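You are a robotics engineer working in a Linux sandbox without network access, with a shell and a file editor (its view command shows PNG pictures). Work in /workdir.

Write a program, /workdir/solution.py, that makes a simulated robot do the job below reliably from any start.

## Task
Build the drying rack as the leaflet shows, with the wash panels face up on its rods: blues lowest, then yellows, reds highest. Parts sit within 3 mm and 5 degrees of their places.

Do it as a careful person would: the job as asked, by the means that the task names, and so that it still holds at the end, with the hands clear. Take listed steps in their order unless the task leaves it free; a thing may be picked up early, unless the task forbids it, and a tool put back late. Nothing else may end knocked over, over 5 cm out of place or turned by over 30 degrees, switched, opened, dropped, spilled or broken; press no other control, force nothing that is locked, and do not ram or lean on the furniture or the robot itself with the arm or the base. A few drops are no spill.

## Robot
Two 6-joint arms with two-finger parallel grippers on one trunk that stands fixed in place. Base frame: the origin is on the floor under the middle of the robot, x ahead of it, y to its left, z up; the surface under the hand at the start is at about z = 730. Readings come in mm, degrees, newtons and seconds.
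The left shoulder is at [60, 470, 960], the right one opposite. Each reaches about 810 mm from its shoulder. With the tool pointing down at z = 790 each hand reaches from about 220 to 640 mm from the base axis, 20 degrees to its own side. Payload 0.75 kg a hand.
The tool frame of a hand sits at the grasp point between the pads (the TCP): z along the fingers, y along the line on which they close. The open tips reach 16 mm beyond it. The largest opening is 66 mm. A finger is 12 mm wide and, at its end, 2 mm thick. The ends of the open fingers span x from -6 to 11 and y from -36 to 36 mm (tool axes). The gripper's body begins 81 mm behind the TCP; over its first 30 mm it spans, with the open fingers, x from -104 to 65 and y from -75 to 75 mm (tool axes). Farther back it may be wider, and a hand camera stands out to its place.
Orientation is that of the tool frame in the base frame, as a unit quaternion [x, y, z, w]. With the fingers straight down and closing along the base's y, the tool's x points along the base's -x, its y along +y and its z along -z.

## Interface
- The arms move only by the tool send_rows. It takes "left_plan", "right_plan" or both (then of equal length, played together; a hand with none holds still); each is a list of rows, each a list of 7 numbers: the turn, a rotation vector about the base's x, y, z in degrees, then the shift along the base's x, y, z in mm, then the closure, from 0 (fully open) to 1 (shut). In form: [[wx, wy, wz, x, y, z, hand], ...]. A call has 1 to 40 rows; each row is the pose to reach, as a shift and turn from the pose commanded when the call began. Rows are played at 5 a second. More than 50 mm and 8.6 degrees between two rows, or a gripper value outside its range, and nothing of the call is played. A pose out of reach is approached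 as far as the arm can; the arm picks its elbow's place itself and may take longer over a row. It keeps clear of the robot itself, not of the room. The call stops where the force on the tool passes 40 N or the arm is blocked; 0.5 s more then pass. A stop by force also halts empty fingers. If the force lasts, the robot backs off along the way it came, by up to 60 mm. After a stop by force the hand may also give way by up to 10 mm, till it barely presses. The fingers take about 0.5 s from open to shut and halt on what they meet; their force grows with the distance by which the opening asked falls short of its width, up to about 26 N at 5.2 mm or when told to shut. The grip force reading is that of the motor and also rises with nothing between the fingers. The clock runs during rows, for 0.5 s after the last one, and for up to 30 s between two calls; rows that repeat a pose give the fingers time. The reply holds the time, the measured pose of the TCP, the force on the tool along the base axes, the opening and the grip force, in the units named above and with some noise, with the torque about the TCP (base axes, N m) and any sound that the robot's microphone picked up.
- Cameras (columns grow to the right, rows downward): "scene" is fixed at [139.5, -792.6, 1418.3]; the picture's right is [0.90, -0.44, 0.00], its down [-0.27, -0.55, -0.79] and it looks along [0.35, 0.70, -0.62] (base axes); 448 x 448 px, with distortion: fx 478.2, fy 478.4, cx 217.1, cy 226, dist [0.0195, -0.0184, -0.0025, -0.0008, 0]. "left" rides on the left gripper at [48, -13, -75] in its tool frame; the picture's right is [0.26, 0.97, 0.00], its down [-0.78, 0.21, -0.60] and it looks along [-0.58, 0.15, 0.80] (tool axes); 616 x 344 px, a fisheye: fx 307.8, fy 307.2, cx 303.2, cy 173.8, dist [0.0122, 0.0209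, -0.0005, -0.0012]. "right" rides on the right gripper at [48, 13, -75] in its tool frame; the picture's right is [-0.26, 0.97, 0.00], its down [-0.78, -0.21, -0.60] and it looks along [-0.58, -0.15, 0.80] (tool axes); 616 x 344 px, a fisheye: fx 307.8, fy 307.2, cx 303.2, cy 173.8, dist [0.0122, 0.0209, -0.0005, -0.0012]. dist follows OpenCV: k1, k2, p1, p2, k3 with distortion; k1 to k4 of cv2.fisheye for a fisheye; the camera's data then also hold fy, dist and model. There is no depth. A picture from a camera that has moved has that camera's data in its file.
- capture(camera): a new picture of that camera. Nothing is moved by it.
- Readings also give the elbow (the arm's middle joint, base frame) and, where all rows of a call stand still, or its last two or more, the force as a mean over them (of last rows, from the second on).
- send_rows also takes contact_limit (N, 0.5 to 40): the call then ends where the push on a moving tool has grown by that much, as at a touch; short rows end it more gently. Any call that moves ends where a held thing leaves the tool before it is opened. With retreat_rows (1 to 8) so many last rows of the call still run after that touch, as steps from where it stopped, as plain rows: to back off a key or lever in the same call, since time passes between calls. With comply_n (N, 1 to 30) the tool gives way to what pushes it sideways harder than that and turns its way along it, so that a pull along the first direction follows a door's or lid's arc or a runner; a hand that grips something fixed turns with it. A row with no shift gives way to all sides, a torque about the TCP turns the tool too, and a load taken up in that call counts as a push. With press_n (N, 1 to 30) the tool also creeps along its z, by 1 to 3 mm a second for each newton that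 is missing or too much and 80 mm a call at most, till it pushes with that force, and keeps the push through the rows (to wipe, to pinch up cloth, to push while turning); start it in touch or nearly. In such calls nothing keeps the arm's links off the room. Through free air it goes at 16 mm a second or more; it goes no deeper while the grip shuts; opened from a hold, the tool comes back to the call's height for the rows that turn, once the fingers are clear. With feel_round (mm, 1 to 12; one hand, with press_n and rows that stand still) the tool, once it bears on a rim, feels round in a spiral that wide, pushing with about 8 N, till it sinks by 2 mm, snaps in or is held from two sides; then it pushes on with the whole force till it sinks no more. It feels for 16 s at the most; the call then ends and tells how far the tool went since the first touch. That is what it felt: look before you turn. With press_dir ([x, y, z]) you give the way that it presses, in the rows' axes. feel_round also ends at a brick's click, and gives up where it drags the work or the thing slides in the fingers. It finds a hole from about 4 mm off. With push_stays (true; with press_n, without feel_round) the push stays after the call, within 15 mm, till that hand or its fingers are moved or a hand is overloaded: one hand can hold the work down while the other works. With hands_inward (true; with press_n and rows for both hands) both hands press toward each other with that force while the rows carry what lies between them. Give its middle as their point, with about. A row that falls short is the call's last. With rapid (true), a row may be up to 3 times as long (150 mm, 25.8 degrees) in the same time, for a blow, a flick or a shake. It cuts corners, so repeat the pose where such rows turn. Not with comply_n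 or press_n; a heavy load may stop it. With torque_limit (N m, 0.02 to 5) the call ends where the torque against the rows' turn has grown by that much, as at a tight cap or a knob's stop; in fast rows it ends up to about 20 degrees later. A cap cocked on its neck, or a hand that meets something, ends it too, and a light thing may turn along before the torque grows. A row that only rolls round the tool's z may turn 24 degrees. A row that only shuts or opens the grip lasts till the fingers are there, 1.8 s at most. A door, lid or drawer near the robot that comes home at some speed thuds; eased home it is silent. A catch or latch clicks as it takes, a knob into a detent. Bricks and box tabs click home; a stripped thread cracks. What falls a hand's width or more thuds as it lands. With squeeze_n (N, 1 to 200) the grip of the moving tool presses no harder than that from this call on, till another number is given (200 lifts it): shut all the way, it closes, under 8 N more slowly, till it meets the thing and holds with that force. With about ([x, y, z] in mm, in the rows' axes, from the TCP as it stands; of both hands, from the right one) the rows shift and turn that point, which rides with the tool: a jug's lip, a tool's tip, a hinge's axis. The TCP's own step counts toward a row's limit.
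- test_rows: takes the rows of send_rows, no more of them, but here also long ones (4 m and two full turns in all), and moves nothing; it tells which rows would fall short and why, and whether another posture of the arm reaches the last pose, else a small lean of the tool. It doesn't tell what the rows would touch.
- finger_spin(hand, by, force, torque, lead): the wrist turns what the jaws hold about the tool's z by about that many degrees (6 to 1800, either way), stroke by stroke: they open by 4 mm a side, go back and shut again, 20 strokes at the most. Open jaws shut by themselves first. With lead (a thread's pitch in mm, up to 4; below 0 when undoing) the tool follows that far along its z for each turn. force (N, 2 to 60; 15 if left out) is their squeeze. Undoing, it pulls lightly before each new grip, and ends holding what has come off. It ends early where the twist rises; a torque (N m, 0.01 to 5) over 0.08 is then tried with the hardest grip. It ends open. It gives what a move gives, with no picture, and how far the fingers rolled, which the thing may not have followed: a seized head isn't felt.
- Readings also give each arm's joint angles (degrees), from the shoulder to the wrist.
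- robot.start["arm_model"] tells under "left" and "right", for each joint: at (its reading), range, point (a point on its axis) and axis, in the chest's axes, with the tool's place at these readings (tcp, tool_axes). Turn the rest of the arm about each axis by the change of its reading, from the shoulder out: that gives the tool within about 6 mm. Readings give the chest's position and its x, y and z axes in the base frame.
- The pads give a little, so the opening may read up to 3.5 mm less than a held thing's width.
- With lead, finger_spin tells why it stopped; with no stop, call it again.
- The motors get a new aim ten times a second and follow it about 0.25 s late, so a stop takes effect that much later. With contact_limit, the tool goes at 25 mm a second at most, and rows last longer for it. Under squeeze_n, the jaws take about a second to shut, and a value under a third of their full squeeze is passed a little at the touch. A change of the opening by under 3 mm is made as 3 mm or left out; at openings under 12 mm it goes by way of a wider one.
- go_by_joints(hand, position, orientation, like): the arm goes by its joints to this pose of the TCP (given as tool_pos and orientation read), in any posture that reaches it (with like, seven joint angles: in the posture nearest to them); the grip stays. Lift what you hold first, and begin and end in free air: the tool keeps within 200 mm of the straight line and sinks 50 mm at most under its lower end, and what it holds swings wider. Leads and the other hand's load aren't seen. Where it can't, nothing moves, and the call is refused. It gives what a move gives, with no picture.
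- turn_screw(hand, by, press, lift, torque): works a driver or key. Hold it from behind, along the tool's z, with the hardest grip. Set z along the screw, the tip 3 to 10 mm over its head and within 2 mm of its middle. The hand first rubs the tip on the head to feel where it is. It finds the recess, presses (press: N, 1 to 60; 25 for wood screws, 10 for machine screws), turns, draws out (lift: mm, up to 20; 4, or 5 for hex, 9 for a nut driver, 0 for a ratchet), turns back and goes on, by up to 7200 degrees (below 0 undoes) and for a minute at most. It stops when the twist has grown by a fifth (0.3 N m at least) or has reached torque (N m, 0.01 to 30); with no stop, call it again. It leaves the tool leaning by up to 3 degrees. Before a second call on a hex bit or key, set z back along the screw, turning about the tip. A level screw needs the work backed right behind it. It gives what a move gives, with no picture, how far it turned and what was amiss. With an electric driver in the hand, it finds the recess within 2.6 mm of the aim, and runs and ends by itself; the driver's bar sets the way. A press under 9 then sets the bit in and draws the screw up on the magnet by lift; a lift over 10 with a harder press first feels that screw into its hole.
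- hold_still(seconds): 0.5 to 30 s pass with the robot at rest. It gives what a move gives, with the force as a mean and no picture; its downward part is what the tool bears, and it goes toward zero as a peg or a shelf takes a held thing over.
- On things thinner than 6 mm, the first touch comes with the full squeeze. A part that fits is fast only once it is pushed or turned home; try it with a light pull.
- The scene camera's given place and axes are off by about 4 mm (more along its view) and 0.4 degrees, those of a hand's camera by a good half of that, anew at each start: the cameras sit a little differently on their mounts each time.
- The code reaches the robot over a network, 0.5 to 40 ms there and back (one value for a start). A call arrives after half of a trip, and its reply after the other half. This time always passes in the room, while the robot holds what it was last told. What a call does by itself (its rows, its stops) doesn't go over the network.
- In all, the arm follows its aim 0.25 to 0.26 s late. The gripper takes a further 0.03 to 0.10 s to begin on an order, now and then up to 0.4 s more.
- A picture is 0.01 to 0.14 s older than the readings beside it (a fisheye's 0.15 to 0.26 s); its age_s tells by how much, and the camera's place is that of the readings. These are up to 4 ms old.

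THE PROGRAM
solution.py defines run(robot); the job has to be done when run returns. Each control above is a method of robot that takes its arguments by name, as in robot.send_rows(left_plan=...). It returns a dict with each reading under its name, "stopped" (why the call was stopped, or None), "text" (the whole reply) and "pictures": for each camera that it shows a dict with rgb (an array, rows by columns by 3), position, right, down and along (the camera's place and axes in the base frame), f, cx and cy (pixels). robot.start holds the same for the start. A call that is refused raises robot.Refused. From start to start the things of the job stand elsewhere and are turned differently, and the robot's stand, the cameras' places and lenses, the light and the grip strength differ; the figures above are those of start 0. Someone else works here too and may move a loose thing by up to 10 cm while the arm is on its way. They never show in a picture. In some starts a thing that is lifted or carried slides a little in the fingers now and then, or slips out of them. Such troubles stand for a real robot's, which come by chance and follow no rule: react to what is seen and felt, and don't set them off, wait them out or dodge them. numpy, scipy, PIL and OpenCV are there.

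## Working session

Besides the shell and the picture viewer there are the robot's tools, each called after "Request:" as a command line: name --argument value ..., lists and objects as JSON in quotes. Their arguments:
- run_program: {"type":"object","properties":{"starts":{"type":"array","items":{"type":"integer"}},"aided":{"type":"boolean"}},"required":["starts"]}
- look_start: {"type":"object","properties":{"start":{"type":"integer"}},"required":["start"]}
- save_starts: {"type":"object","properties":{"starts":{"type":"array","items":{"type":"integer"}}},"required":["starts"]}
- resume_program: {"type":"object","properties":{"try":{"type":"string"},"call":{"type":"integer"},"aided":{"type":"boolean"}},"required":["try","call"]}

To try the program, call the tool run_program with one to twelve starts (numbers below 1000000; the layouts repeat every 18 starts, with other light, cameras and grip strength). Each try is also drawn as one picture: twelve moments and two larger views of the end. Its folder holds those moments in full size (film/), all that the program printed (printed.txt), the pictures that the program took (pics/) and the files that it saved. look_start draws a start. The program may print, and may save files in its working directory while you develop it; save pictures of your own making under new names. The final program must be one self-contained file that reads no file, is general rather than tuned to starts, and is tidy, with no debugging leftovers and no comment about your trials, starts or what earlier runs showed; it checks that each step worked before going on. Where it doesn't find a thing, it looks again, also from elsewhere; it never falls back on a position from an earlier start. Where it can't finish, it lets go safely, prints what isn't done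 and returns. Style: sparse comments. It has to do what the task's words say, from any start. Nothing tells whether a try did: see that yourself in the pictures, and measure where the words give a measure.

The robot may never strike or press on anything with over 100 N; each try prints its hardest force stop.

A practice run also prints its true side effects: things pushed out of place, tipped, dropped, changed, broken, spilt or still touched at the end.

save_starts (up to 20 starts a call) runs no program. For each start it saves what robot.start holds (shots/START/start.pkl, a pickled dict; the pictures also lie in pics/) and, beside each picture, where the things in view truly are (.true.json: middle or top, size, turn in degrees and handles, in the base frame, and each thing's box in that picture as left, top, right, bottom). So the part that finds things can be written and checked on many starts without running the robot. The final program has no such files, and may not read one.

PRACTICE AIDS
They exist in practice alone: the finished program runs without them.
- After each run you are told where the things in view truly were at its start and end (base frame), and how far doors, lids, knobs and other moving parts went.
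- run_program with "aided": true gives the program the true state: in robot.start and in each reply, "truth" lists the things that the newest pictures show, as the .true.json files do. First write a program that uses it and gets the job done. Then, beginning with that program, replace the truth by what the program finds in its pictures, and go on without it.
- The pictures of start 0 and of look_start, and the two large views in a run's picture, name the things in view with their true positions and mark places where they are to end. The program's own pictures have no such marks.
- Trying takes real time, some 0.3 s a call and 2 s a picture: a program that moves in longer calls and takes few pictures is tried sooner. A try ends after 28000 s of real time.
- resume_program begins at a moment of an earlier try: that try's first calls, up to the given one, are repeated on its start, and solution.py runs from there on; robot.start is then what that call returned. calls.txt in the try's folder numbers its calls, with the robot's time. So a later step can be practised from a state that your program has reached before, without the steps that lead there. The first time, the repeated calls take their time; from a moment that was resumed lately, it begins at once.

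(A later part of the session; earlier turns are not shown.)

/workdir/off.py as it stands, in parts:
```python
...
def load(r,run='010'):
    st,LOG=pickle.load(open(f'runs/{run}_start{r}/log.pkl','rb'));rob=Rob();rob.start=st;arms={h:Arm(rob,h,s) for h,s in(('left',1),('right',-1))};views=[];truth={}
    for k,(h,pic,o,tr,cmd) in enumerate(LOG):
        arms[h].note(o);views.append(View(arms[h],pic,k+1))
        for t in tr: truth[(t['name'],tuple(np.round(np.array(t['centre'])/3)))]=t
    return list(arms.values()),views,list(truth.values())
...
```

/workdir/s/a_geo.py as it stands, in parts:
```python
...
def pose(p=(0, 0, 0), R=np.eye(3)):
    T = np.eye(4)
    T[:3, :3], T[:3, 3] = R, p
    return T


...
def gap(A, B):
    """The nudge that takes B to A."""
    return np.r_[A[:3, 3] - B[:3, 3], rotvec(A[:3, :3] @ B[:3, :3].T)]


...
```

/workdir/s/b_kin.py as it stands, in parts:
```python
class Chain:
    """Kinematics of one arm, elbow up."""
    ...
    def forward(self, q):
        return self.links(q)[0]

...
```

```bash
cd /workdir && cat > t14.py <<'E'
exec(open('off.py').read())
np.set_printoptions(precision=2,suppress=True,linewidth=200)
R=pickle.load(open(f'runs/013_start3/R.pkl','rb'));st,rec=pickle.load(open('runs/013_start3/rec.pkl','rb'));ch=Chain(st['arm_model']['left'],st['chest position'])
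for i,r in enumerate(R[:32]):
    T=ch.forward(r[5]);o=rec[i+1][2];qr=np.delete(r[6],2)*[-1,1,1,-1,1,-1];P=pose(o['left_tool_pos'],Rotation.from_quat(o['left_orientation']).as_matrix())
    print(r[2],r[3],(T[:3,3]-[490,45,880]).round(1),'miss',r[4].round(1),'dq',r[5]-qr,'fk-read',gap(ch.forward(qr),P)[:3].round(1),'t',round(o['time_s']-rec[i][2]['time_s'],1),len(rec[i+1][1]['left_plan']))
print(rec[5][2]['text'])
E
python t14.py
```

```text
1 5 [0.3 0.8 0.3] miss [-1.   1.3  1.1  0.4 -0.1  0.5] dq [-0.15 -0.16  0.05  0.58  0.51 -0.81] fk-read [-0.3 -0.1 -0.4] t 2.3 9
1 5 [-1.3  0.9  0.4] miss [0.7 1.8 2.1 0.2 0.  0.6] dq [ 0.03 -0.07 -0.29  0.34  0.62 -0.53] fk-read [-0.1  0.2 -0.2] t 2.4 9
1 5 [-0.5  0.6  0.4] miss [ 0.1  1.1  1.5  0.4 -0.2  0.4] dq [-0.13  0.03 -0.16  0.51  0.56 -0.63] fk-read [0.4 0.  0.8] t 2.3 9
1 5 [0.3 0.  0.5] miss [ 0.1  1.9  2.9  0.1 -0.2  0.5] dq [-0.   -0.32  0.14  0.47  0.29 -0.61] fk-read [-0.4  0.2  0.2] t 2.4 9
1 5 [-0.7 -0.2 -0.5] miss [ 0.9  1.2  1.2 -0.1 -0.1  0.6] dq [ 0.1  -0.1   0.1   0.23  0.06 -0.51] fk-read [-0.2 -0.3  0.5] t 2.3 9
1 5 [ 0.6  0.  -0.3] miss [-2.2  0.5  3.   0.3 -0.2  0.3] dq [-0.28 -0.53  0.43  0.57  0.31 -0.72] fk-read [-0.3 -0.1 -0.3] t 2.4 9
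1 5 [-0.8 -0.3  0. ] miss [-1.3  1.3  1.1  0.5 -0.1  0.4] dq [-0.21 -0.12  0.13  0.62  0.54 -0.79] fk-read [-0.  -0.1  0.5] t 2.5 10
1 5 [-0.3  1.3  1. ] miss [-1.6  1.2  2.3  0.2  0.   0.4] dq [-0.06 -0.5   0.47  0.19  0.34 -0.56] fk-read [-0.1 -0.6 -0.1] t 2.4 9
1 1 [-2.7 -1.9 -0.2] miss [-1.7  0.5  2.1  0.2  0.   0.4] dq [-0.17 -0.3   0.14  0.28  0.5  -0.66] fk-read [-0.1 -0.3 -0.1] t 1.9 7
1 1 [-0.4  0.2  0.2] miss [-0.3  0.   2.   0.4  0.   0.3] dq [-0.15  0.14 -0.62  0.31  0.92 -0.33] fk-read [ 0.1 -0.2  0.1] t 1.8 6
1 1 [ 2.1 -1.1 -0.4] miss [-2.1 -1.1  2.9  0.2 -0.1  0.4] dq [-0.33 -0.11 -0.32  0.3   0.71 -0.62] fk-read [-0.  0.  0.] t 1.7 6
1 1 [2.  0.6 0.7] miss [-4.4  0.6  0.3  0.4  0.   0.3] dq [-0.42 -0.55  1.1   0.5   0.1  -0.87] fk-read [ 0.2 -0.3  0.6] t 2.0 7
1 1 [-0.5 -1.6  0.2] miss [-1.3  0.4  0.7  0.  -0.1  0.4] dq [-0.18 -0.19  0.28  0.39  0.17 -0.75] fk-read [-0.  -0.2  0.1] t 1.9 7
1 1 [ 0.1 -1.2 -0.7] miss [-3.3  0.3  0.9  0.1 -0.1  0. ] dq [-0.3  -0.53  0.93  0.29 -0.16 -0.61] fk-read [-0.   0.1  0.5] t 1.8 6
1 1 [-0.1 -0.9 -0.1] miss [-2.  -0.9 -0.3  0.5 -0.2  0.4] dq [-0.4   0.15 -0.26  0.59  0.44 -0.9 ] fk-read [-0.2  0.4 -0.5] t 1.9 7
1 1 [ 0.1  0.  -0.5] miss [-2.7  0.1  1.8  0.   0.   0.4] dq [-0.32 -0.4   0.41  0.2   0.32 -0.69] fk-read [0.5 0.4 0.1] t 1.8 6
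1.5 1 [0.6 0.9 0.3] miss [-3.  -0.5  0.6  0.4 -0.1  0.3] dq [-0.42 -0.23  0.3   0.47  0.33 -0.68] fk-read [ 0.2  0.2 -0.3] t 2.1 8
1.5 1 [-0.8  0.7 -0.5] miss [-3.  -1.1  0.3  0.3  0.   0.1] dq [-0.35 -0.1   0.07  0.24  0.27 -0.51] fk-read [-0.4  0.2 -0.4] t 2.0 7
1.5 1 [ 0.9 -1.1  0.9] miss [-2.3 -1.1 -1.9  0.2 -0.2 -0.1] dq [-0.33 -0.11  0.48  0.52 -0.27 -0.62] fk-read [-0.5 -0.2 -0.8] t 2.2 8
1.5 1 [-0.  -1.2 -0.3] miss [-0.8 -4.6  0.5  0.2  0.   0. ] dq [-0.41  0.94 -1.87  0.18  1.18 -0.3 ] fk-read [-0.3 -0.2 -0.2] t 1.9 7
1.5 1 [ 0.1  0.3 -1. ] miss [-1.4  1.9  2.8  0.3 -0.3  0.2] dq [-0.21 -0.63  0.66  0.61  0.2  -0.52] fk-read [ 0.2  0.3 -0.3] t 2.0 7
1.5 1 [-1.1  0.2 -0.5] miss [-2.3 -0.3  1.6  0.   0.  -0. ] dq [-0.2  -0.44  0.56  0.15 -0.05 -0.45] fk-read [-0.1 -0.2  0.1] t 2.1 8
1.5 1 [ 0.2  0.8 -1.6] miss [-4.1 -1.6  0.6  0.2 -0.2  0.2] dq [-0.56 -0.27  0.45  0.42  0.03 -0.83] fk-read [0.1 0.5 0.1] t 1.9 7
1.5 1 [ 0.3  1.2 -0.3] miss [ 1.7 -1.4  2.6  0.4 -0.2  0.1] dq [-0.13  0.57 -1.6   0.4   1.24  0.04] fk-read [-0.  -0.1 -0.4] t 2.2 8
2 2 [-0.8  0.8  0.3] miss [-2.4  1.3  1.8  0.2  0.   0. ] dq [-0.14 -0.64  0.91  0.33 -0.02 -0.47] fk-read [-0.3 -0.4  0.1] t 2.6 10
2 2 [ 0.9 -0.3 -1.5] miss [-2.1  0.3  3.6  0.3 -0.2  0.3] dq [-0.28 -0.43  0.19  0.38  0.55 -0.64] fk-read [ 0.2 -0.   0.3] t 2.3 9
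2 2 [-0.1 -0.4  0.8] miss [-3.4  1.  -0.   0.4 -0.1 -0. ] dq [-0.27 -0.6   1.27  0.47 -0.23 -0.56] fk-read [-0.1 -0.6  0.6] t 2.6 10
2 2 [ 0.2 -1.6 -1.2] miss [-1.9  0.9  3.   0.3 -0.1  0.3] dq [-0.22 -0.4   0.29  0.39  0.46 -0.52] fk-read [0.  0.  0.5] t 2.3 9
2 2 [ 0.9  0.7 -0.6] miss [-1.8 -1.4  4.3  0.4  0.   0.2] dq [-0.31  0.01 -0.78  0.28  1.17 -0.19] fk-read [-0.2 -0.4  0.3] t 2.4 9
2 2 [-0.   0.4  0.5] miss [-4.1 -0.5 -0.1  0.4 -0.2  0.3] dq [-0.5  -0.45  0.91  0.69 -0.04 -1.15] fk-read [-0.1 -0.3 -0.2] t 2.5 10
2 2 [ 0.9  0.3 -0.1] miss [-1.1 -0.5 -0.6  0.3  0.   0.1] dq [-0.24  0.17 -0.1   0.26  0.33 -0.37] fk-read [0.5 0.  0.6] t 2.4 9
2 2 [-0.3  1.1 -2.3] miss [-0.6 -2.2  0.3  0.3 -0.1  0.2] dq [-0.28  0.52 -0.92  0.36  0.73 -0.43] fk-read [-0.1 -0.5  0.5] t 2.3 9
time_s: 14.9
left_tool_pos: [488.4, 43.6, 878.3]
left_orientation: [0.005, 0.982, 0.0, 0.19]
left_force: [-0.3, 1.0, 0.9]
left_wrist_torque: [-0.06, 0.01, -0.03]
left_opening: 65.9
left_grip_force: 0.0
left_joint angles: [50.3, 46.8, 0.0, 54.3, -18.2, 65.5, 55.4]
left_elbow: [226.0, 270.0, 1122.1]
right_tool_pos: [327.4, -131.7, 1036.2]
right_orientation: [-0.003, 1.0, -0.007, -0.007]
right_force: [0.9, 0.5, -0.1]
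right_wrist_torque: [-0.01, 0.0, 0.01]
right_opening: 65.9
right_grip_force: 0.1
right_joint angles: [51.6, 15.0, 0.0, 74.7, 0.1, 91.4, 51.3]
right_elbow: [143.9, -364.1, 1233.9]
left joints allow a turn about the tool's z of: [230.0, -120.0]
chest position: [0.1, 0.1, 960.1]
chest axes: [[1.0, 0.0, 0.0], [0.0, 1.0, 0.0], [0.0, 0.0, 1.0]]
```

```bash
cd /workdir && ls -la . s runs && wc -l s/*.py
```

```text
.:
total 208
drwxr-xr-x 10 agent agent  4096 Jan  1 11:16 .
drwxr-xr-x 22 root  root   4096 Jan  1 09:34 ..
-rw-r--r--  1 agent agent   425 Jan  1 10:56 ed.py
-rw-r--r--  1 agent agent  1601 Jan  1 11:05 mk.py
-rw-r--r--  1 agent agent   845 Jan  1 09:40 mont.py
-rw-r--r--  1 agent agent  2212 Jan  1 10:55 off.py
drwxr-xr-x  2 agent agent  4096 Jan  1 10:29 old
-rw-r--r--  1 agent agent     0 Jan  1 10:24 out.txt
drwxr-xr-x  2 agent agent  4096 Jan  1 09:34 pics
-rw-r--r--  1 agent agent  1814 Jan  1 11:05 rp.py
drwxr-xr-x 25 agent agent  4096 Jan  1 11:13 runs
drwxr-xr-x  2 agent agent  4096 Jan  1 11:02 s
drwxr-xr-x 20 agent agent  4096 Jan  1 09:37 shots
-rw-r--r--  1 agent agent 65469 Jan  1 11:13 solution.py
drwxr-xr-x  2 agent agent  4096 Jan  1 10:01 src
drwxr-xr-x  3 agent agent  4096 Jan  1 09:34 start0
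-rw-r--r--  1 agent agent   881 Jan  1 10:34 t1.py
-rw-r--r--  1 agent agent  1180 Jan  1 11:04 t10.py
-rw-r--r--  1 agent agent   673 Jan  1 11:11 t11.py
-rw-r--r--  1 agent agent    76 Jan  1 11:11 t12.py
-rw-r--r--  1 agent agent   427 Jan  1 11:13 t13.py
-rw-r--r--  1 agent agent   670 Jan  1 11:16 t14.py
-rw-r--r--  1 agent agent  2093 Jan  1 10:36 t2.py
-rw-r--r--  1 agent agent   890 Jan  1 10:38 t3.py
-rw-r--r--  1 agent agent  1970 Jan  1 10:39 t4.py
-rw-r--r--  1 agent agent   116 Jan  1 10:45 t5.py
-rw-r--r--  1 agent agent  2044 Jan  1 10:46 t6.py
-rw-r--r--  1 agent agent  1625 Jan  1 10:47 t7.py
-rw-r--r--  1 agent agent   814 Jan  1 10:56 t8.py
-rw-r--r--  1 agent agent   377 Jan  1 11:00 t9.py
-rw-r--r--  1 agent agent  1435 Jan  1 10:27 t_carve.py
-rw-r--r--  1 agent agent  1285 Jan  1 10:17 t_g.py
-rw-r--r--  1 agent agent   546 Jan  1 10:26 t_h.py
-rw-r--r--  1 agent agent   428 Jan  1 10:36 t_h2.py
-rw-r--r--  1 agent agent   424 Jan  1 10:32 t_m.py
drwxr-xr-x  2 agent agent  4096 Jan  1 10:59 v
-rw-r--r--  1 agent agent  1439 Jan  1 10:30 x2.py

runs:
total 100
drwxr-xr-x 25 agent agent 4096 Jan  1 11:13 .
drwxr-xr-x 10 agent agent 4096 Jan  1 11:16 ..
drwxr-xr-x  3 agent agent 4096 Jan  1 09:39 002_start2
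drwxr-xr-x  4 agent agent 4096 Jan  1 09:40 003_start0
drwxr-xr-x  4 agent agent 4096 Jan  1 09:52 004_start0
drwxr-xr-x  4 agent agent 4096 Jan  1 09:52 004_start3
drwxr-xr-x  4 agent agent 4096 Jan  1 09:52 004_start6
drwxr-xr-x  4 agent agent 4096 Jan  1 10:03 005_start0
drwxr-xr-x  4 agent agent 4096 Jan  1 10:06 006_start0
drwxr-xr-x  4 agent agent 4096 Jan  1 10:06 006_start19
drwxr-xr-x  4 agent agent 4096 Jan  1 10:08 007_start0
drwxr-xr-x  4 agent agent 4096 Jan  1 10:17 008_start0
drwxr-xr-x  4 agent agent 4096 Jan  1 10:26 009_start0
drwxr-xr-x  4 agent agent 4096 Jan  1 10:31 010_start0
drwxr-xr-x  4 agent agent 4096 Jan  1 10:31 010_start100
drwxr-xr-x  4 agent agent 4096 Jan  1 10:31 010_start120
drwxr-xr-x  4 agent agent 4096 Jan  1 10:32 010_start140
drwxr-xr-x  4 agent agent 4096 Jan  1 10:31 010_start161
drwxr-xr-x  4 agent agent 4096 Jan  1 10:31 010_start19
drwxr-xr-x  4 agent agent 4096 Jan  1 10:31 010_start38
drwxr-xr-x  4 agent agent 4096 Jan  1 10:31 010_start61
drwxr-xr-x  4 agent agent 4096 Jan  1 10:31 010_start80
drwxr-xr-x  4 agent agent 4096 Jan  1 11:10 011_start0
drwxr-xr-x  4 agent agent 4096 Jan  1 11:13 012_start3
drwxr-xr-x  4 agent agent 4096 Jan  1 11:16 013_start3

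s:
total 88
drwxr-xr-x  2 agent agent  4096 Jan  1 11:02 .
drwxr-xr-x 10 agent agent  4096 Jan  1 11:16 ..
-rw-r--r--  1 agent agent  1902 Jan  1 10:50 a_geo.py
-rw-r--r--  1 agent agent  2407 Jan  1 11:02 b_kin.py
-rw-r--r--  1 agent agent  7157 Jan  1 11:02 c_shapes.py
-rw-r--r--  1 agent agent 10051 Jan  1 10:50 d_view.py
-rw-r--r--  1 agent agent  6074 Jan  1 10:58 e_find.py
-rw-r--r--  1 agent agent  5549 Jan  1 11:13 f_arm.py
-rw-r--r--  1 agent agent  6161 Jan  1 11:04 g_plan.py
-rw-r--r--  1 agent agent  8627 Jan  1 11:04 h_table.py
-rw-r--r--  1 agent agent 15382 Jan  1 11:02 i_build.py
   84 s/a_geo.py
   48 s/b_kin.py
  135 s/c_shapes.py
  208 s/d_view.py
  107 s/e_find.py
  123 s/f_arm.py
  115 s/g_plan.py
  154 s/h_table.py
  323 s/i_build.py
 1297 total
```

```bash
cd /workdir && cat s/a_geo.py s/b_kin.py s/c_shapes.py s/d_view.py
```

```text
"""Builds the drying rack: looks the table over, then moves one part at a time and checks it."""
import functools
import itertools

import cv2
import numpy as np
from scipy import fft
from scipy.optimize import linear_sum_assignment
from scipy.spatial.transform import Rotation

X, Y, Z = np.eye(3)
DOWN = np.diag([-1.0, 1.0, -1.0])
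TABLE_Z = 730.0
norm = np.linalg.norm


# ---------------------------------------------------------------- geometry (mm, degrees)

def rot(vec):
    return Rotation.from_rotvec(vec, degrees=True).as_matrix()


def rotvec(R):
    return Rotation.from_matrix(R).as_rotvec(degrees=True)


def pose(p=(0, 0, 0), R=np.eye(3)):
    T = np.eye(4)
    T[:3, :3], T[:3, 3] = R, p
    return T


def inv(T):
    return pose(-T[:3, :3].T @ T[:3, 3], T[:3, :3].T)


def apply(T, P):
    return np.asarray(P, float) @ np.swapaxes(T[..., :3, :3], -1, -2) + T[..., None, :3, 3]


def unit(v):
    return v / np.maximum(norm(v, axis=-1, keepdims=True), 1e-9)


def angle(a, b):
    return np.degrees(np.arccos(np.clip((unit(a) * unit(b)).sum(-1), -1, 1)))


def shifted(T, d):
    T = T.copy()
    T[..., :3, 3] += d
    return T


def nudged(T, d):
    """T shifted by d[:3] and turned about its own origin by d[3:], in the outer axes."""
    return pose(T[:3, 3] + d[:3], rot(d[3:]) @ T[:3, :3])


def raised(T, height):
    return shifted(T, Z * height)


def gap(A, B):
    """The nudge that takes B to A."""
    return np.r_[A[:3, 3] - B[:3, 3], rotvec(A[:3, :3] @ B[:3, :3].T)]


def grid(*axes):
    return np.stack(np.meshgrid(*axes, indexing='ij'), -1).reshape(-1, len(axes)).astype(float)


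def span(low, high, step):
    return np.linspace(low, high, int(np.ceil(abs(high - low) / step)) + 1)


def wrapped(degrees):
    return (degrees + 180) % 360 - 180


def hand_pose(p, yaw=0, tilt=0, lean=0):
    return pose(p, rot(Z * yaw) @ rot(X * lean) @ rot(-Y * tilt) @ DOWN)


class Chain:
    """Kinematics of one arm, elbow up."""

    def __init__(self, model, chest):
        used = [j for j, axis in enumerate(model['axis']) if np.any(axis)]
        shoulder, elbow, wrist = np.array(model['point'])[used][[1, 2, 4]]
        self.range = np.array(model['range'])[used]
        self.shoulder = shoulder + chest
        self.upper, self.fore, self.hand = norm(elbow - shoulder), norm(wrist - elbow), norm(model['tcp'] - wrist)
        self.crook = model['at'][used[2]] - angle(elbow - shoulder, wrist - elbow)
        self.reach = self.upper + self.fore

    def links(self, q):
        turn, up, fore, roll, bend, spin = rot(
            [Z * q[0], Y * (q[1] + self.crook), Y * (q[1] + q[2]), Z * q[3], Y * q[4], Z * q[5]])
        fore = turn @ fore
        R = fore @ roll @ bend @ spin
        elbow = self.shoulder + self.upper * (turn @ up)[:, 2]
        wrist = elbow + self.fore * fore[:, 2]
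        axes = [Z, turn[:, 1], turn[:, 1], fore[:, 2], fore @ roll[:, 1], R[:, 2]]
        points = [self.shoulder, self.shoulder, elbow, wrist, wrist, wrist]
        return pose(wrist + self.hand * R[:, 2], R), np.array(axes), np.array(points)

    def forward(self, q):
        return self.links(q)[0]

    def jacobian(self, q, at):
        _, axes, points = self.links(q)
        return np.c_[np.radians(np.cross(axes, at - points)), axes].T

    def wrist(self, T):
        return T[..., :3, 3] - self.hand * T[..., :3, 2] - self.shoulder

    def solve(self, T):
        """Joint angles for one pose or many; beyond reach, those of the stretched arm."""
        w, a, b = self.wrist(T), self.upper, self.fore
        d = np.clip(norm(w, axis=-1), 50, self.reach - 0.01)
        turn = np.arctan2(w[..., 1], w[..., 0])
        slope = np.arctan2(np.hypot(w[..., 0], w[..., 1]), w[..., 2])
        up = slope - np.arccos((a * a + d * d - b * b) / (2 * a * d)) - np.radians(self.crook)
        fore = slope + np.arccos((b * b + d * d - a * a) / (2 * b * d))
        F = Rotation.from_euler('ZY', np.c_[turn.ravel(), fore.ravel()]).as_matrix().reshape(*d.shape, 3, 3)
        R = np.swapaxes(F, -1, -2) @ T[..., :3, :3]
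        return np.degrees(np.stack([turn, up, fore - up, np.arctan2(R[..., 1, 2], R[..., 0, 2]),
                                    np.arccos(np.clip(R[..., 2, 2], -1, 1)),
                                    np.arctan2(R[..., 2, 1], -R[..., 2, 0])], -1))


# ---------------------------------------------------------------- shapes: long along x, origin at the bottom (a rod: on its axis)

class Shape:
    """Boxes for hiding and collisions; edge samples (point, tangent, two face normals) for the pictures."""

    def __init__(self, name, boxes, edges=(), rounds=(), pegs=(), step=4.0, tone=0, slop=0.0):
        self.name, self.tone, self.slop, self.rounds = name, tone, slop, list(rounds) + list(pegs)
        self.body = np.array(boxes, float)
        self.boxes = np.array(list(boxes) + [(p - [r, r, 0], q + [r, r, 1.5]) for p, q, r in pegs], float)
        self.low, self.high = self.body[:, 0].min(0), self.body[:, 1].max(0)
        self.middle, self.radius = (self.low + self.high) / 2, norm(self.high - self.low) / 2 + 6
        self.step = step
        self.samples = np.array([(point, unit(q - p), n1, n2) for p, q, n1, n2 in edges
                                 for point in along(p, q, step)]).reshape(-1, 4, 3)
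        point, tangent, n1, n2 = self.samples.transpose(1, 0, 2)
        self.top = np.stack([point, tangent, n1 + n2 - Z])[:, point[:, 2] > self.high[2] - 0.01]
        self.corners = np.array([grid(*box.T) for box in self.boxes])

    def skin(self):
        return np.vstack([box_points(*box, 9) for box in self.boxes])

    def outline(self, eye):
        """Points, tangents and outward directions (zero at creases) of the edges that face the eye."""
        point, tangent, n1, n2 = self.samples.transpose(1, 0, 2)
        front1, front2 = ((eye - point) * n1).sum(1) > 0, ((eye - point) * n2).sum(1) > 0
        found = [np.stack([point, tangent, (n1 + n2) * (front1 != front2)[:, None]], 1)[front1 | front2]]
        for p, q, r in self.rounds:
            axis = unit(q - p)
            view = eye - p - axis * ((eye - p) @ axis)
            sine = min(r / (norm(view) + 1e-6), 0.99)
            points = along(p, q, self.step)
            for side in (-1, 1):
                out = unit(view) * sine + side * np.cross(axis, unit(view)) * np.sqrt(1 - sine ** 2)
                found.append(np.stack(np.broadcast_arrays(points + r * out, axis, out), 1))
        return np.vstack(found).transpose(1, 0, 2)


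def along(p, q, step):
    n = max(1, round(norm(q - p) / step))
    return p + (q - p) * ((np.arange(n) + 0.8) / (n + 0.6))[:, None]


def box_points(low, high, step):
    points = grid(*[span(a, b, step) for a, b in zip(low, high)])
    return points[((points == low) | (points == high)).any(1)]


def prism_edges(profile, half):
    """Edges of an anticlockwise x-z profile drawn out along y."""
    corners = np.insert(np.array(profile, float), 1, 0, axis=1)
    ends = np.roll(corners, -1, 0)
    normals = unit(np.cross(Y, ends - corners))
    edges = [(p + side * half * Y, q + side * half * Y, n, side * Y)
             for p, q, n in zip(corners, ends, normals) for side in (-1, 1)]
    return edges + [(p - half * Y, p + half * Y, n, m) for p, n, m in zip(corners, normals, np.roll(normals, 1, 0))]


def ring_edges(centre, axis, radius, count):
    spoke = unit(np.cross(axis, Y))
    corners = [centre + radius * rot(axis * a) @ spoke for a in np.linspace(0, 360, count + 1)]
    return [(p, q, axis, unit(p + q - 2 * centre)) for p, q in zip(corners, corners[1:])]


def block(name, x, y, z, feet=0, marks=(), **more):
    edges = prism_edges([(-x, feet), (x, feet), (x, z), (-x, z)], y)
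    return Shape(name, [((-x, -y, 0), (x, y, z))], edges + list(marks), **more)


def peg(x, y, z):
    return np.array([x, y, z]), np.array([x, y, z + PEG_HEIGHT - 1.5]), 4.0


def side_shape():
    top, floor, inner, outer = SIDE_HEIGHT, SIDE_HEIGHT - NOTCH_DEPTH, NOTCH_X - 5.5, NOTCH_X + 5.5
    right = [(65, 0), (65, top), (outer, top), (outer, floor), (inner, floor), (inner, top)]
    boxes = [((-65, -8, 0), (65, 8, floor))]
    boxes += [((a, -8, floor - 1), (b, 8, top)) for a, b in ((-65, -outer), (-inner, inner), (outer, 65))]
    return Shape('side', boxes, prism_edges(right + [(-x, z) for x, z in right[::-1]], 8),
                 pegs=[peg(x, 0, top) for x in (-PEG_X, PEG_X)])


def rod_shape():
    ends = [X * x for x in (-106, 106)]
    rims = ring_edges(ends[0], -X, 4.7, 10) + ring_edges(ends[1], X, 4.7, 10)
    return Shape('rod', [((-106, -4.3, -4.3), (106, 4.3, 4.3))], rims, rounds=[(*ends, 4.4)], slop=0.9)


def panel_shape():
    paint = np.insert([(-54.5, -22.4), (45.5, -22.4), (45.5, 22.4), (-54.5, 22.4)], 2, PANEL_HEIGHT, axis=1)
    return block('panel', 58, 26, PANEL_HEIGHT, marks=[(p, q, Z, Z) for p, q in zip(paint, np.roll(paint, -1, 0))])


MAT_HEIGHT, BASE_HEIGHT, SIDE_HEIGHT, CAP_HEIGHT, PANEL_HEIGHT, PEG_HEIGHT = 12.0, 17.5, 36.0, 18.0, 3.0, 10.0
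PEG_X, NOTCH_X, NOTCH_DEPTH, ROD_RADIUS, STACK_Y, PANEL_Y = 52.0, 28.0, 11.0, 5.0, 90.0, 36.0
MAT_Z = TABLE_Z + MAT_HEIGHT
MAT = block('mat', 164, 429, MAT_HEIGHT, step=10, tone=-1)
BASE = block('base', 70, 110, BASE_HEIGHT, feet=2, step=5, tone=1,
             pegs=[peg(x, y, BASE_HEIGHT) for x in (-PEG_X, PEG_X) for y in (-STACK_Y, STACK_Y)])
SIDE, ROD, PANEL, CAP = side_shape(), rod_shape(), panel_shape(), block('cap', 65, 8, CAP_HEIGHT)
LEAFLET_WIDTH, LEAFLET_LEAN = 420, 22.0
LEAFLET = Shape('leaflet', [((np.tan(np.radians(LEAFLET_LEAN)) * z - 12, -LEAFLET_WIDTH / 2 - 15, 0), (240, LEAFLET_WIDTH / 2 + 15, z))
                            for z in range(20, 300, 20)])
# What rods and panels first lie on, and how high it holds them.
STANDS = {ROD: (Shape('cradles', [((x - 7, -11, -11), (x + 7, 11, 0)) for x in (-80, 80)]), 6.5),
          PANEL: (Shape('bars', [((x - 5, -28, -10), (x + 5, 28, 0)) for x in (-38, 38)]), 10.0)}

# Cross-sections of a finger: z, x from, x to, and y from, y to beyond half the opening.
FINGER = np.array([(16.5, -2.5, 8.5, 0, 2), (-30, -19, 19, 3, 22.5), (-45, -25, 24, 4, 27.5),
                   (-58, -29, 30, 4.5, 30.5), (-76, -29, 29, 4.5, 32)])


def finger_points(opening, step, grow=0.0):
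    """Points round each cross-section: finger, section, point, xyz."""
    z = span(FINGER[0, 0], FINGER[-1, 0], step)
    x0, x1, y0, y1 = [np.interp(-z, -FINGER[:, 0], FINGER[:, k])[:, None] + grow * (-1) ** k for k in range(1, 5)]
    u, v = np.array([p for p in grid(span(0, 1, 0.2), span(0, 1, 0.34)) if 0 in p or 1 in p]).T
    points = np.stack(np.broadcast_arrays(x0 + u * (x1 - x0), opening / 2 + y0 + v * (y1 - y0), z[:, None] + grow), -1)
    return np.stack([points, points * [1, -1, 1]])




@functools.lru_cache(None)
def hand_points(opening):
    fingers = finger_points(opening, 8).reshape(-1, 3)
    fingers = fingers[np.unique(np.round(fingers / [7, 5, 1]), axis=0, return_index=True)[1]]
    tips = grid([-2.5, 3, 8.5], np.outer([-1, 1], [opening / 2, opening / 2 + 2]).ravel(), [TIP[2]])
    return np.vstack([tips, fingers, HAND_SKIN])


TIP, LENS = np.array([3, 0, 16.5]), np.array([48, -13, -75.0])
HAND = np.array([((-30, -76, -110), (30, 76, -72)), ((40, -25, -93), (66, 25, -69)),
                 ((-112, -22, -150), (-40, 22, -89)), ((-45, -45, -230), (45, 45, -110))], float)
HAND_SKIN = np.vstack([box_points(*box, step) for box, step in zip(HAND, (15, 13, 20, 30))])
# ---------------------------------------------------------------- pictures

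# Doubt about a pose, along and about x, y and z.
LEVEL, FREE = (3, 3, 0.05, 0.05, 0.05, 3), (4, 4, 3, 3, 3, 3)


class Thing:
    """Something on the table, on the base or in a hand, whose pose the pictures refine."""

    def __init__(self, shape, T, doubt=LEVEL):
        self.shape, self.local, self.doubt = shape, T, doubt
        self.offset = np.zeros(6)
        self.holder = self.colour = None
        self.since = 0

    @property
    def T(self):
        return self.holder.T @ self.local if self.holder else self.local

    @property
    def middle(self):
        return apply(self.T, self.shape.middle)[0]

    def set(self, T, holder=None):
        self.local, self.holder, self.offset = inv(holder.T) @ T if holder else T, holder, np.zeros(6)

    def nudge(self, d):
        self.local = nudged(self.local, d)


class View:
    """One picture of a hand camera, with the arm's posture."""

    def __init__(self, arm, picture, number):
        self.arm, self.q, self.number = arm, arm.q, number
        self.f, self.c = np.array([picture['f'], picture['fy']]), np.array([picture['cx'], picture['cy']])
        self.dist = picture['dist']
        axes = rot(rotvec(np.stack([picture['right'], picture['down'], picture['along']], 1)))
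        self.mount = inv(arm.chain.forward(self.q)) @ pose(picture['position'], axes)
        self.slack, self.offset, self.doubt = np.zeros(6), np.zeros(6), np.repeat([0.4, 0.12], 3)
        image = cv2.GaussianBlur(picture['rgb'].astype(np.float32), (0, 0), 0.8)
        self.image = (image * 256).astype(np.uint16)
        self.size = np.array(image.shape[1::-1])
        self.clear = np.ones(image.shape[:2], np.uint8)
        lens = inv(self.mount @ arm.mount_error())
        for finger in finger_points(arm.opening, 3, grow=arm.blur):
            for piece in np.concatenate([finger[1:], finger[:-1]], 1):
                seen = apply(lens, piece)
                if seen[:, 2].max() > 0:
                    cv2.fillConvexPoly(self.clear, cv2.convexHull(self.project(seen).astype(np.int32)), 0)

    def nudge(self, d):
        self.slack = self.slack + d

    def tool(self):
        return nudged(self.arm.calibrated(self.q), self.slack)

    def camera(self):
        return self.tool() @ self.mount @ self.arm.mount_error()

    def project(self, P):
        r = np.hypot(P[..., 0], P[..., 1]) + 1e-9
        a = np.arctan2(r, P[..., 2])
        b, k = np.minimum(a * a, 2.5), self.dist
        return P[..., :2] * (a * (1 + b * (k[0] + b * (k[1] + b * (k[2] + b * k[3])))) / r)[..., None] * self.f + self.c

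    def pixel(self, uv):
        u = np.clip(uv + 0.5, 0, self.size - 1).astype(np.intp)
        return u[..., 1], u[..., 0]

    def shows(self, uv):
        return ((uv > 2) & (uv < self.size - 3)).all(-1) & (self.clear[self.pixel(uv)] > 0)

    def sample(self, uv):
        uv = uv.astype(np.float32)
        return cv2.remap(self.image, uv, None, cv2.INTER_LINEAR, borderMode=cv2.BORDER_REPLICATE).astype(np.float32) / 256

    def match(self, uv, normal, reach, tone=0):
        """Distance along each normal to the likeliest edge (NaN for none); tone asks for a light or dark inside."""
        step = max(0.5, reach / 10)
        s = np.arange(-reach - 2 * step, reach + 2.01 * step, step)
        line = uv[:, None] + normal[:, None] * s[:, None]
        profile = sum(self.sample(line + k * normal[:, None, ::-1] * [1, -1]) for k in (-1.5, 0, 1.5)) / 3
        change = profile[:, 2:] - profile[:, :-2]
        slope = np.maximum(-tone * change.sum(2), 0) if tone else norm(change, axis=2)
        before, here, after = slope[:, :-2], slope[:, 1:-1], slope[:, 2:]
        peak = (here >= before) & (here > after) & (here > 2 + 0.02 * profile[:, 2:-2].max(2))
        peak &= self.shows(line[:, 2:-2])
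        score = peak * here ** (1.0 if tone else 0.5) * np.exp(-(s[2:-2] / reach) ** 2)
        best = np.arange(len(uv)), score.argmax(1)
        bend = np.minimum(before[best] - 2 * here[best] + after[best], -1e-6)
        distance = s[2:-2][best[1]] + step * (before[best] - after[best]) / (2 * bend)
        return np.where(score[best] > 0, distance, np.nan)


class Edges:
    """The edges of a thing that a view should show."""

    def __init__(self, view, thing, others, top_only=False):
        self.view, self.thing = view, thing
        camera, T = view.camera(), placed(thing, view)
        eye, lens = camera[:3, 3], inv(camera)
        point, tangent, out = thing.shape.top if top_only else thing.shape.outline(apply(inv(T), eye)[0])
        point, tangent, out = apply(T, point), tangent @ T[:3, :3].T, out @ T[:3, :3].T
        keep = view.shows(view.project(apply(lens, point)))
        keep[keep] = ~hidden(view, eye, point[keep], {thing, *others})
        self.point, seen = point[keep], apply(lens, point[keep])
        self.uv = view.project(seen)
        self.flow = np.stack([view.project(seen + 0.1 * axis) - self.uv for axis in camera[:3, :3]], 2) * 10
        self.normal = unit(np.einsum('nij,nj->ni', self.flow, tangent[keep]))[:, ::-1] * [1, -1]
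        self.pull = np.einsum('ni,nij->nj', self.normal, self.flow)
        sign = np.where((self.pull * out[keep]).sum(1) < 0, -1, 1)[:, None]
        self.normal, self.pull = self.normal * sign, self.pull * sign
        self.lengthwise = np.abs(tangent[keep] @ T[:3, 0]) > 0.9
        self.slop = thing.shape.slop * np.median(norm(self.pull, axis=1)) if len(self) else 0

    def __len__(self):
        return len(self.point)

    def jacobian(self, origin):
        """Pixels along the normals for a nudge of the thing about the origin."""
        return np.c_[self.pull, np.radians(np.cross(self.point - origin, self.pull))]


def placed(thing, view):
    return view.tool() @ thing.local if thing.holder is view.arm else thing.T


def hidden(view, eye, points, things):
    covered = np.zeros(len(points), bool)
    rays = points - eye
    length = (rays * rays).sum(1)
    for thing in things:
        if thing.since > view.number:
            continue
        T = placed(thing, view)
        middle = T[:3, :3] @ thing.shape.middle + T[:3, 3] - eye
        share = np.clip(rays @ middle / length, 0, 1)
        near = np.flatnonzero(norm(rays * share[:, None] - middle, axis=1) < thing.shape.radius)
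        if len(near):
            inset = np.array([1, -1])[:, None] * (0.2 if thing.shape is not MAT else 1.5)
            cuts = (thing.shape.body + inset - (eye - T[:3, 3]) @ T[:3, :3]) / (rays[near] @ T[:3, :3] + 1e-9)[:, None, None]
            enter, leave = cuts.min(2).max(2), cuts.max(2).min(2)
            covered[near] |= ((enter < leave) & (enter < 1) & (leave > 0)).any(1)
    return covered


def in_sight(view, thing):
    camera = view.camera()
    middle = apply(inv(camera) @ placed(thing, view), thing.shape.middle)[0]
    distance = norm(middle)
    return (thing.since <= view.number and distance < 330 + thing.shape.radius
            and (distance < thing.shape.radius or angle(middle, Z) < 66 + np.degrees(np.arcsin(thing.shape.radius / distance))))


def adjust(unknowns, views, things, others, reaches):
    """Fits the unknowns (arms, views, things) to the things' edges in the views, with a narrowing reach in pixels."""
    pairs = [(view, thing) for view in views for thing in things if in_sight(view, thing)]
    prior = np.diag(np.concatenate([u.doubt for u in unknowns]) ** -2.0)
    ends = np.cumsum([len(u.offset) for u in unknowns])
    slot = {u: np.arange(end - len(u.offset), end) for u, end in zip(unknowns, ends)}
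    for reach in reaches:
        information, push = prior.copy(), -prior @ np.concatenate([u.offset for u in unknowns])
        for view, thing in pairs:
            tone = thing.shape.tone * (reach > 6)
            edges = Edges(view, thing, others, top_only=bool(tone))
            blocks = [(slot[u], J) for u, J in sensitivities(edges) if u in slot] if len(edges) > 5 else []
            if not blocks:
                continue
            distance = view.match(edges.uv, edges.normal, reach + edges.slop, tone)
            good, scale = np.isfinite(distance), max(0.6, reach / 4) + edges.slop
            weight = 1 / (scale ** 2 + distance[good] ** 2) / (1 + good.sum() / 30)
            index, J = np.concatenate([b[0] for b in blocks]), np.hstack([b[1][good] for b in blocks])
            information[np.ix_(index, index)] += (J.T * weight) @ J
            push[index] += (J.T * weight) @ distance[good]
        step = np.linalg.solve(information, push)
        for u in unknowns:
            u.nudge(step[slot[u]])
            u.offset = u.offset + step[slot[u]]


def sensitivities(edges):
    view, thing, arm = edges.view, edges.thing, edges.view.arm
    tool, camera = view.tool(), view.camera()
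    own = edges.jacobian(placed(thing, view)[:3, 3])
    if thing.holder is arm:
        return [(thing, own @ np.kron(np.eye(2), tool[:3, :3]))]
    hand = -edges.jacobian(tool[:3, 3])
    joints = hand @ arm.chain.jacobian(view.q + arm.error[:6], tool[:3, 3] - arm.error[6:9])
    mount = -edges.jacobian(camera[:3, 3]) @ np.kron(np.eye(2), camera[:3, :3])
    blocks = [(view, hand), (arm, np.c_[joints, hand[:, :3], mount])]
    if thing.holder:
        below = thing.holder.T
        return blocks + [(thing, own @ np.kron(np.eye(2), below[:3, :3])), (thing.holder, edges.jacobian(below[:3, 3]))]
    return blocks + [(thing, own)]


def support(thing, views, others):
    """The shares of a thing's lengthwise and crosswise edges that the views bear out, and how many they show."""
    hits, counts = np.zeros(2), np.zeros(2)
    for edges in (Edges(view, thing, others) for view in views if in_sight(view, thing)):
        if len(edges):
            hit = np.abs(edges.view.match(edges.uv, edges.normal, 2.5 + edges.slop)) < 1.1 + edges.slop
            hits += hit[edges.lengthwise].sum(), hit[~edges.lengthwise].sum()
            counts += edges.lengthwise.sum(), (~edges.lengthwise).sum()
    return (hits + 1) / (counts + 2), counts
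```

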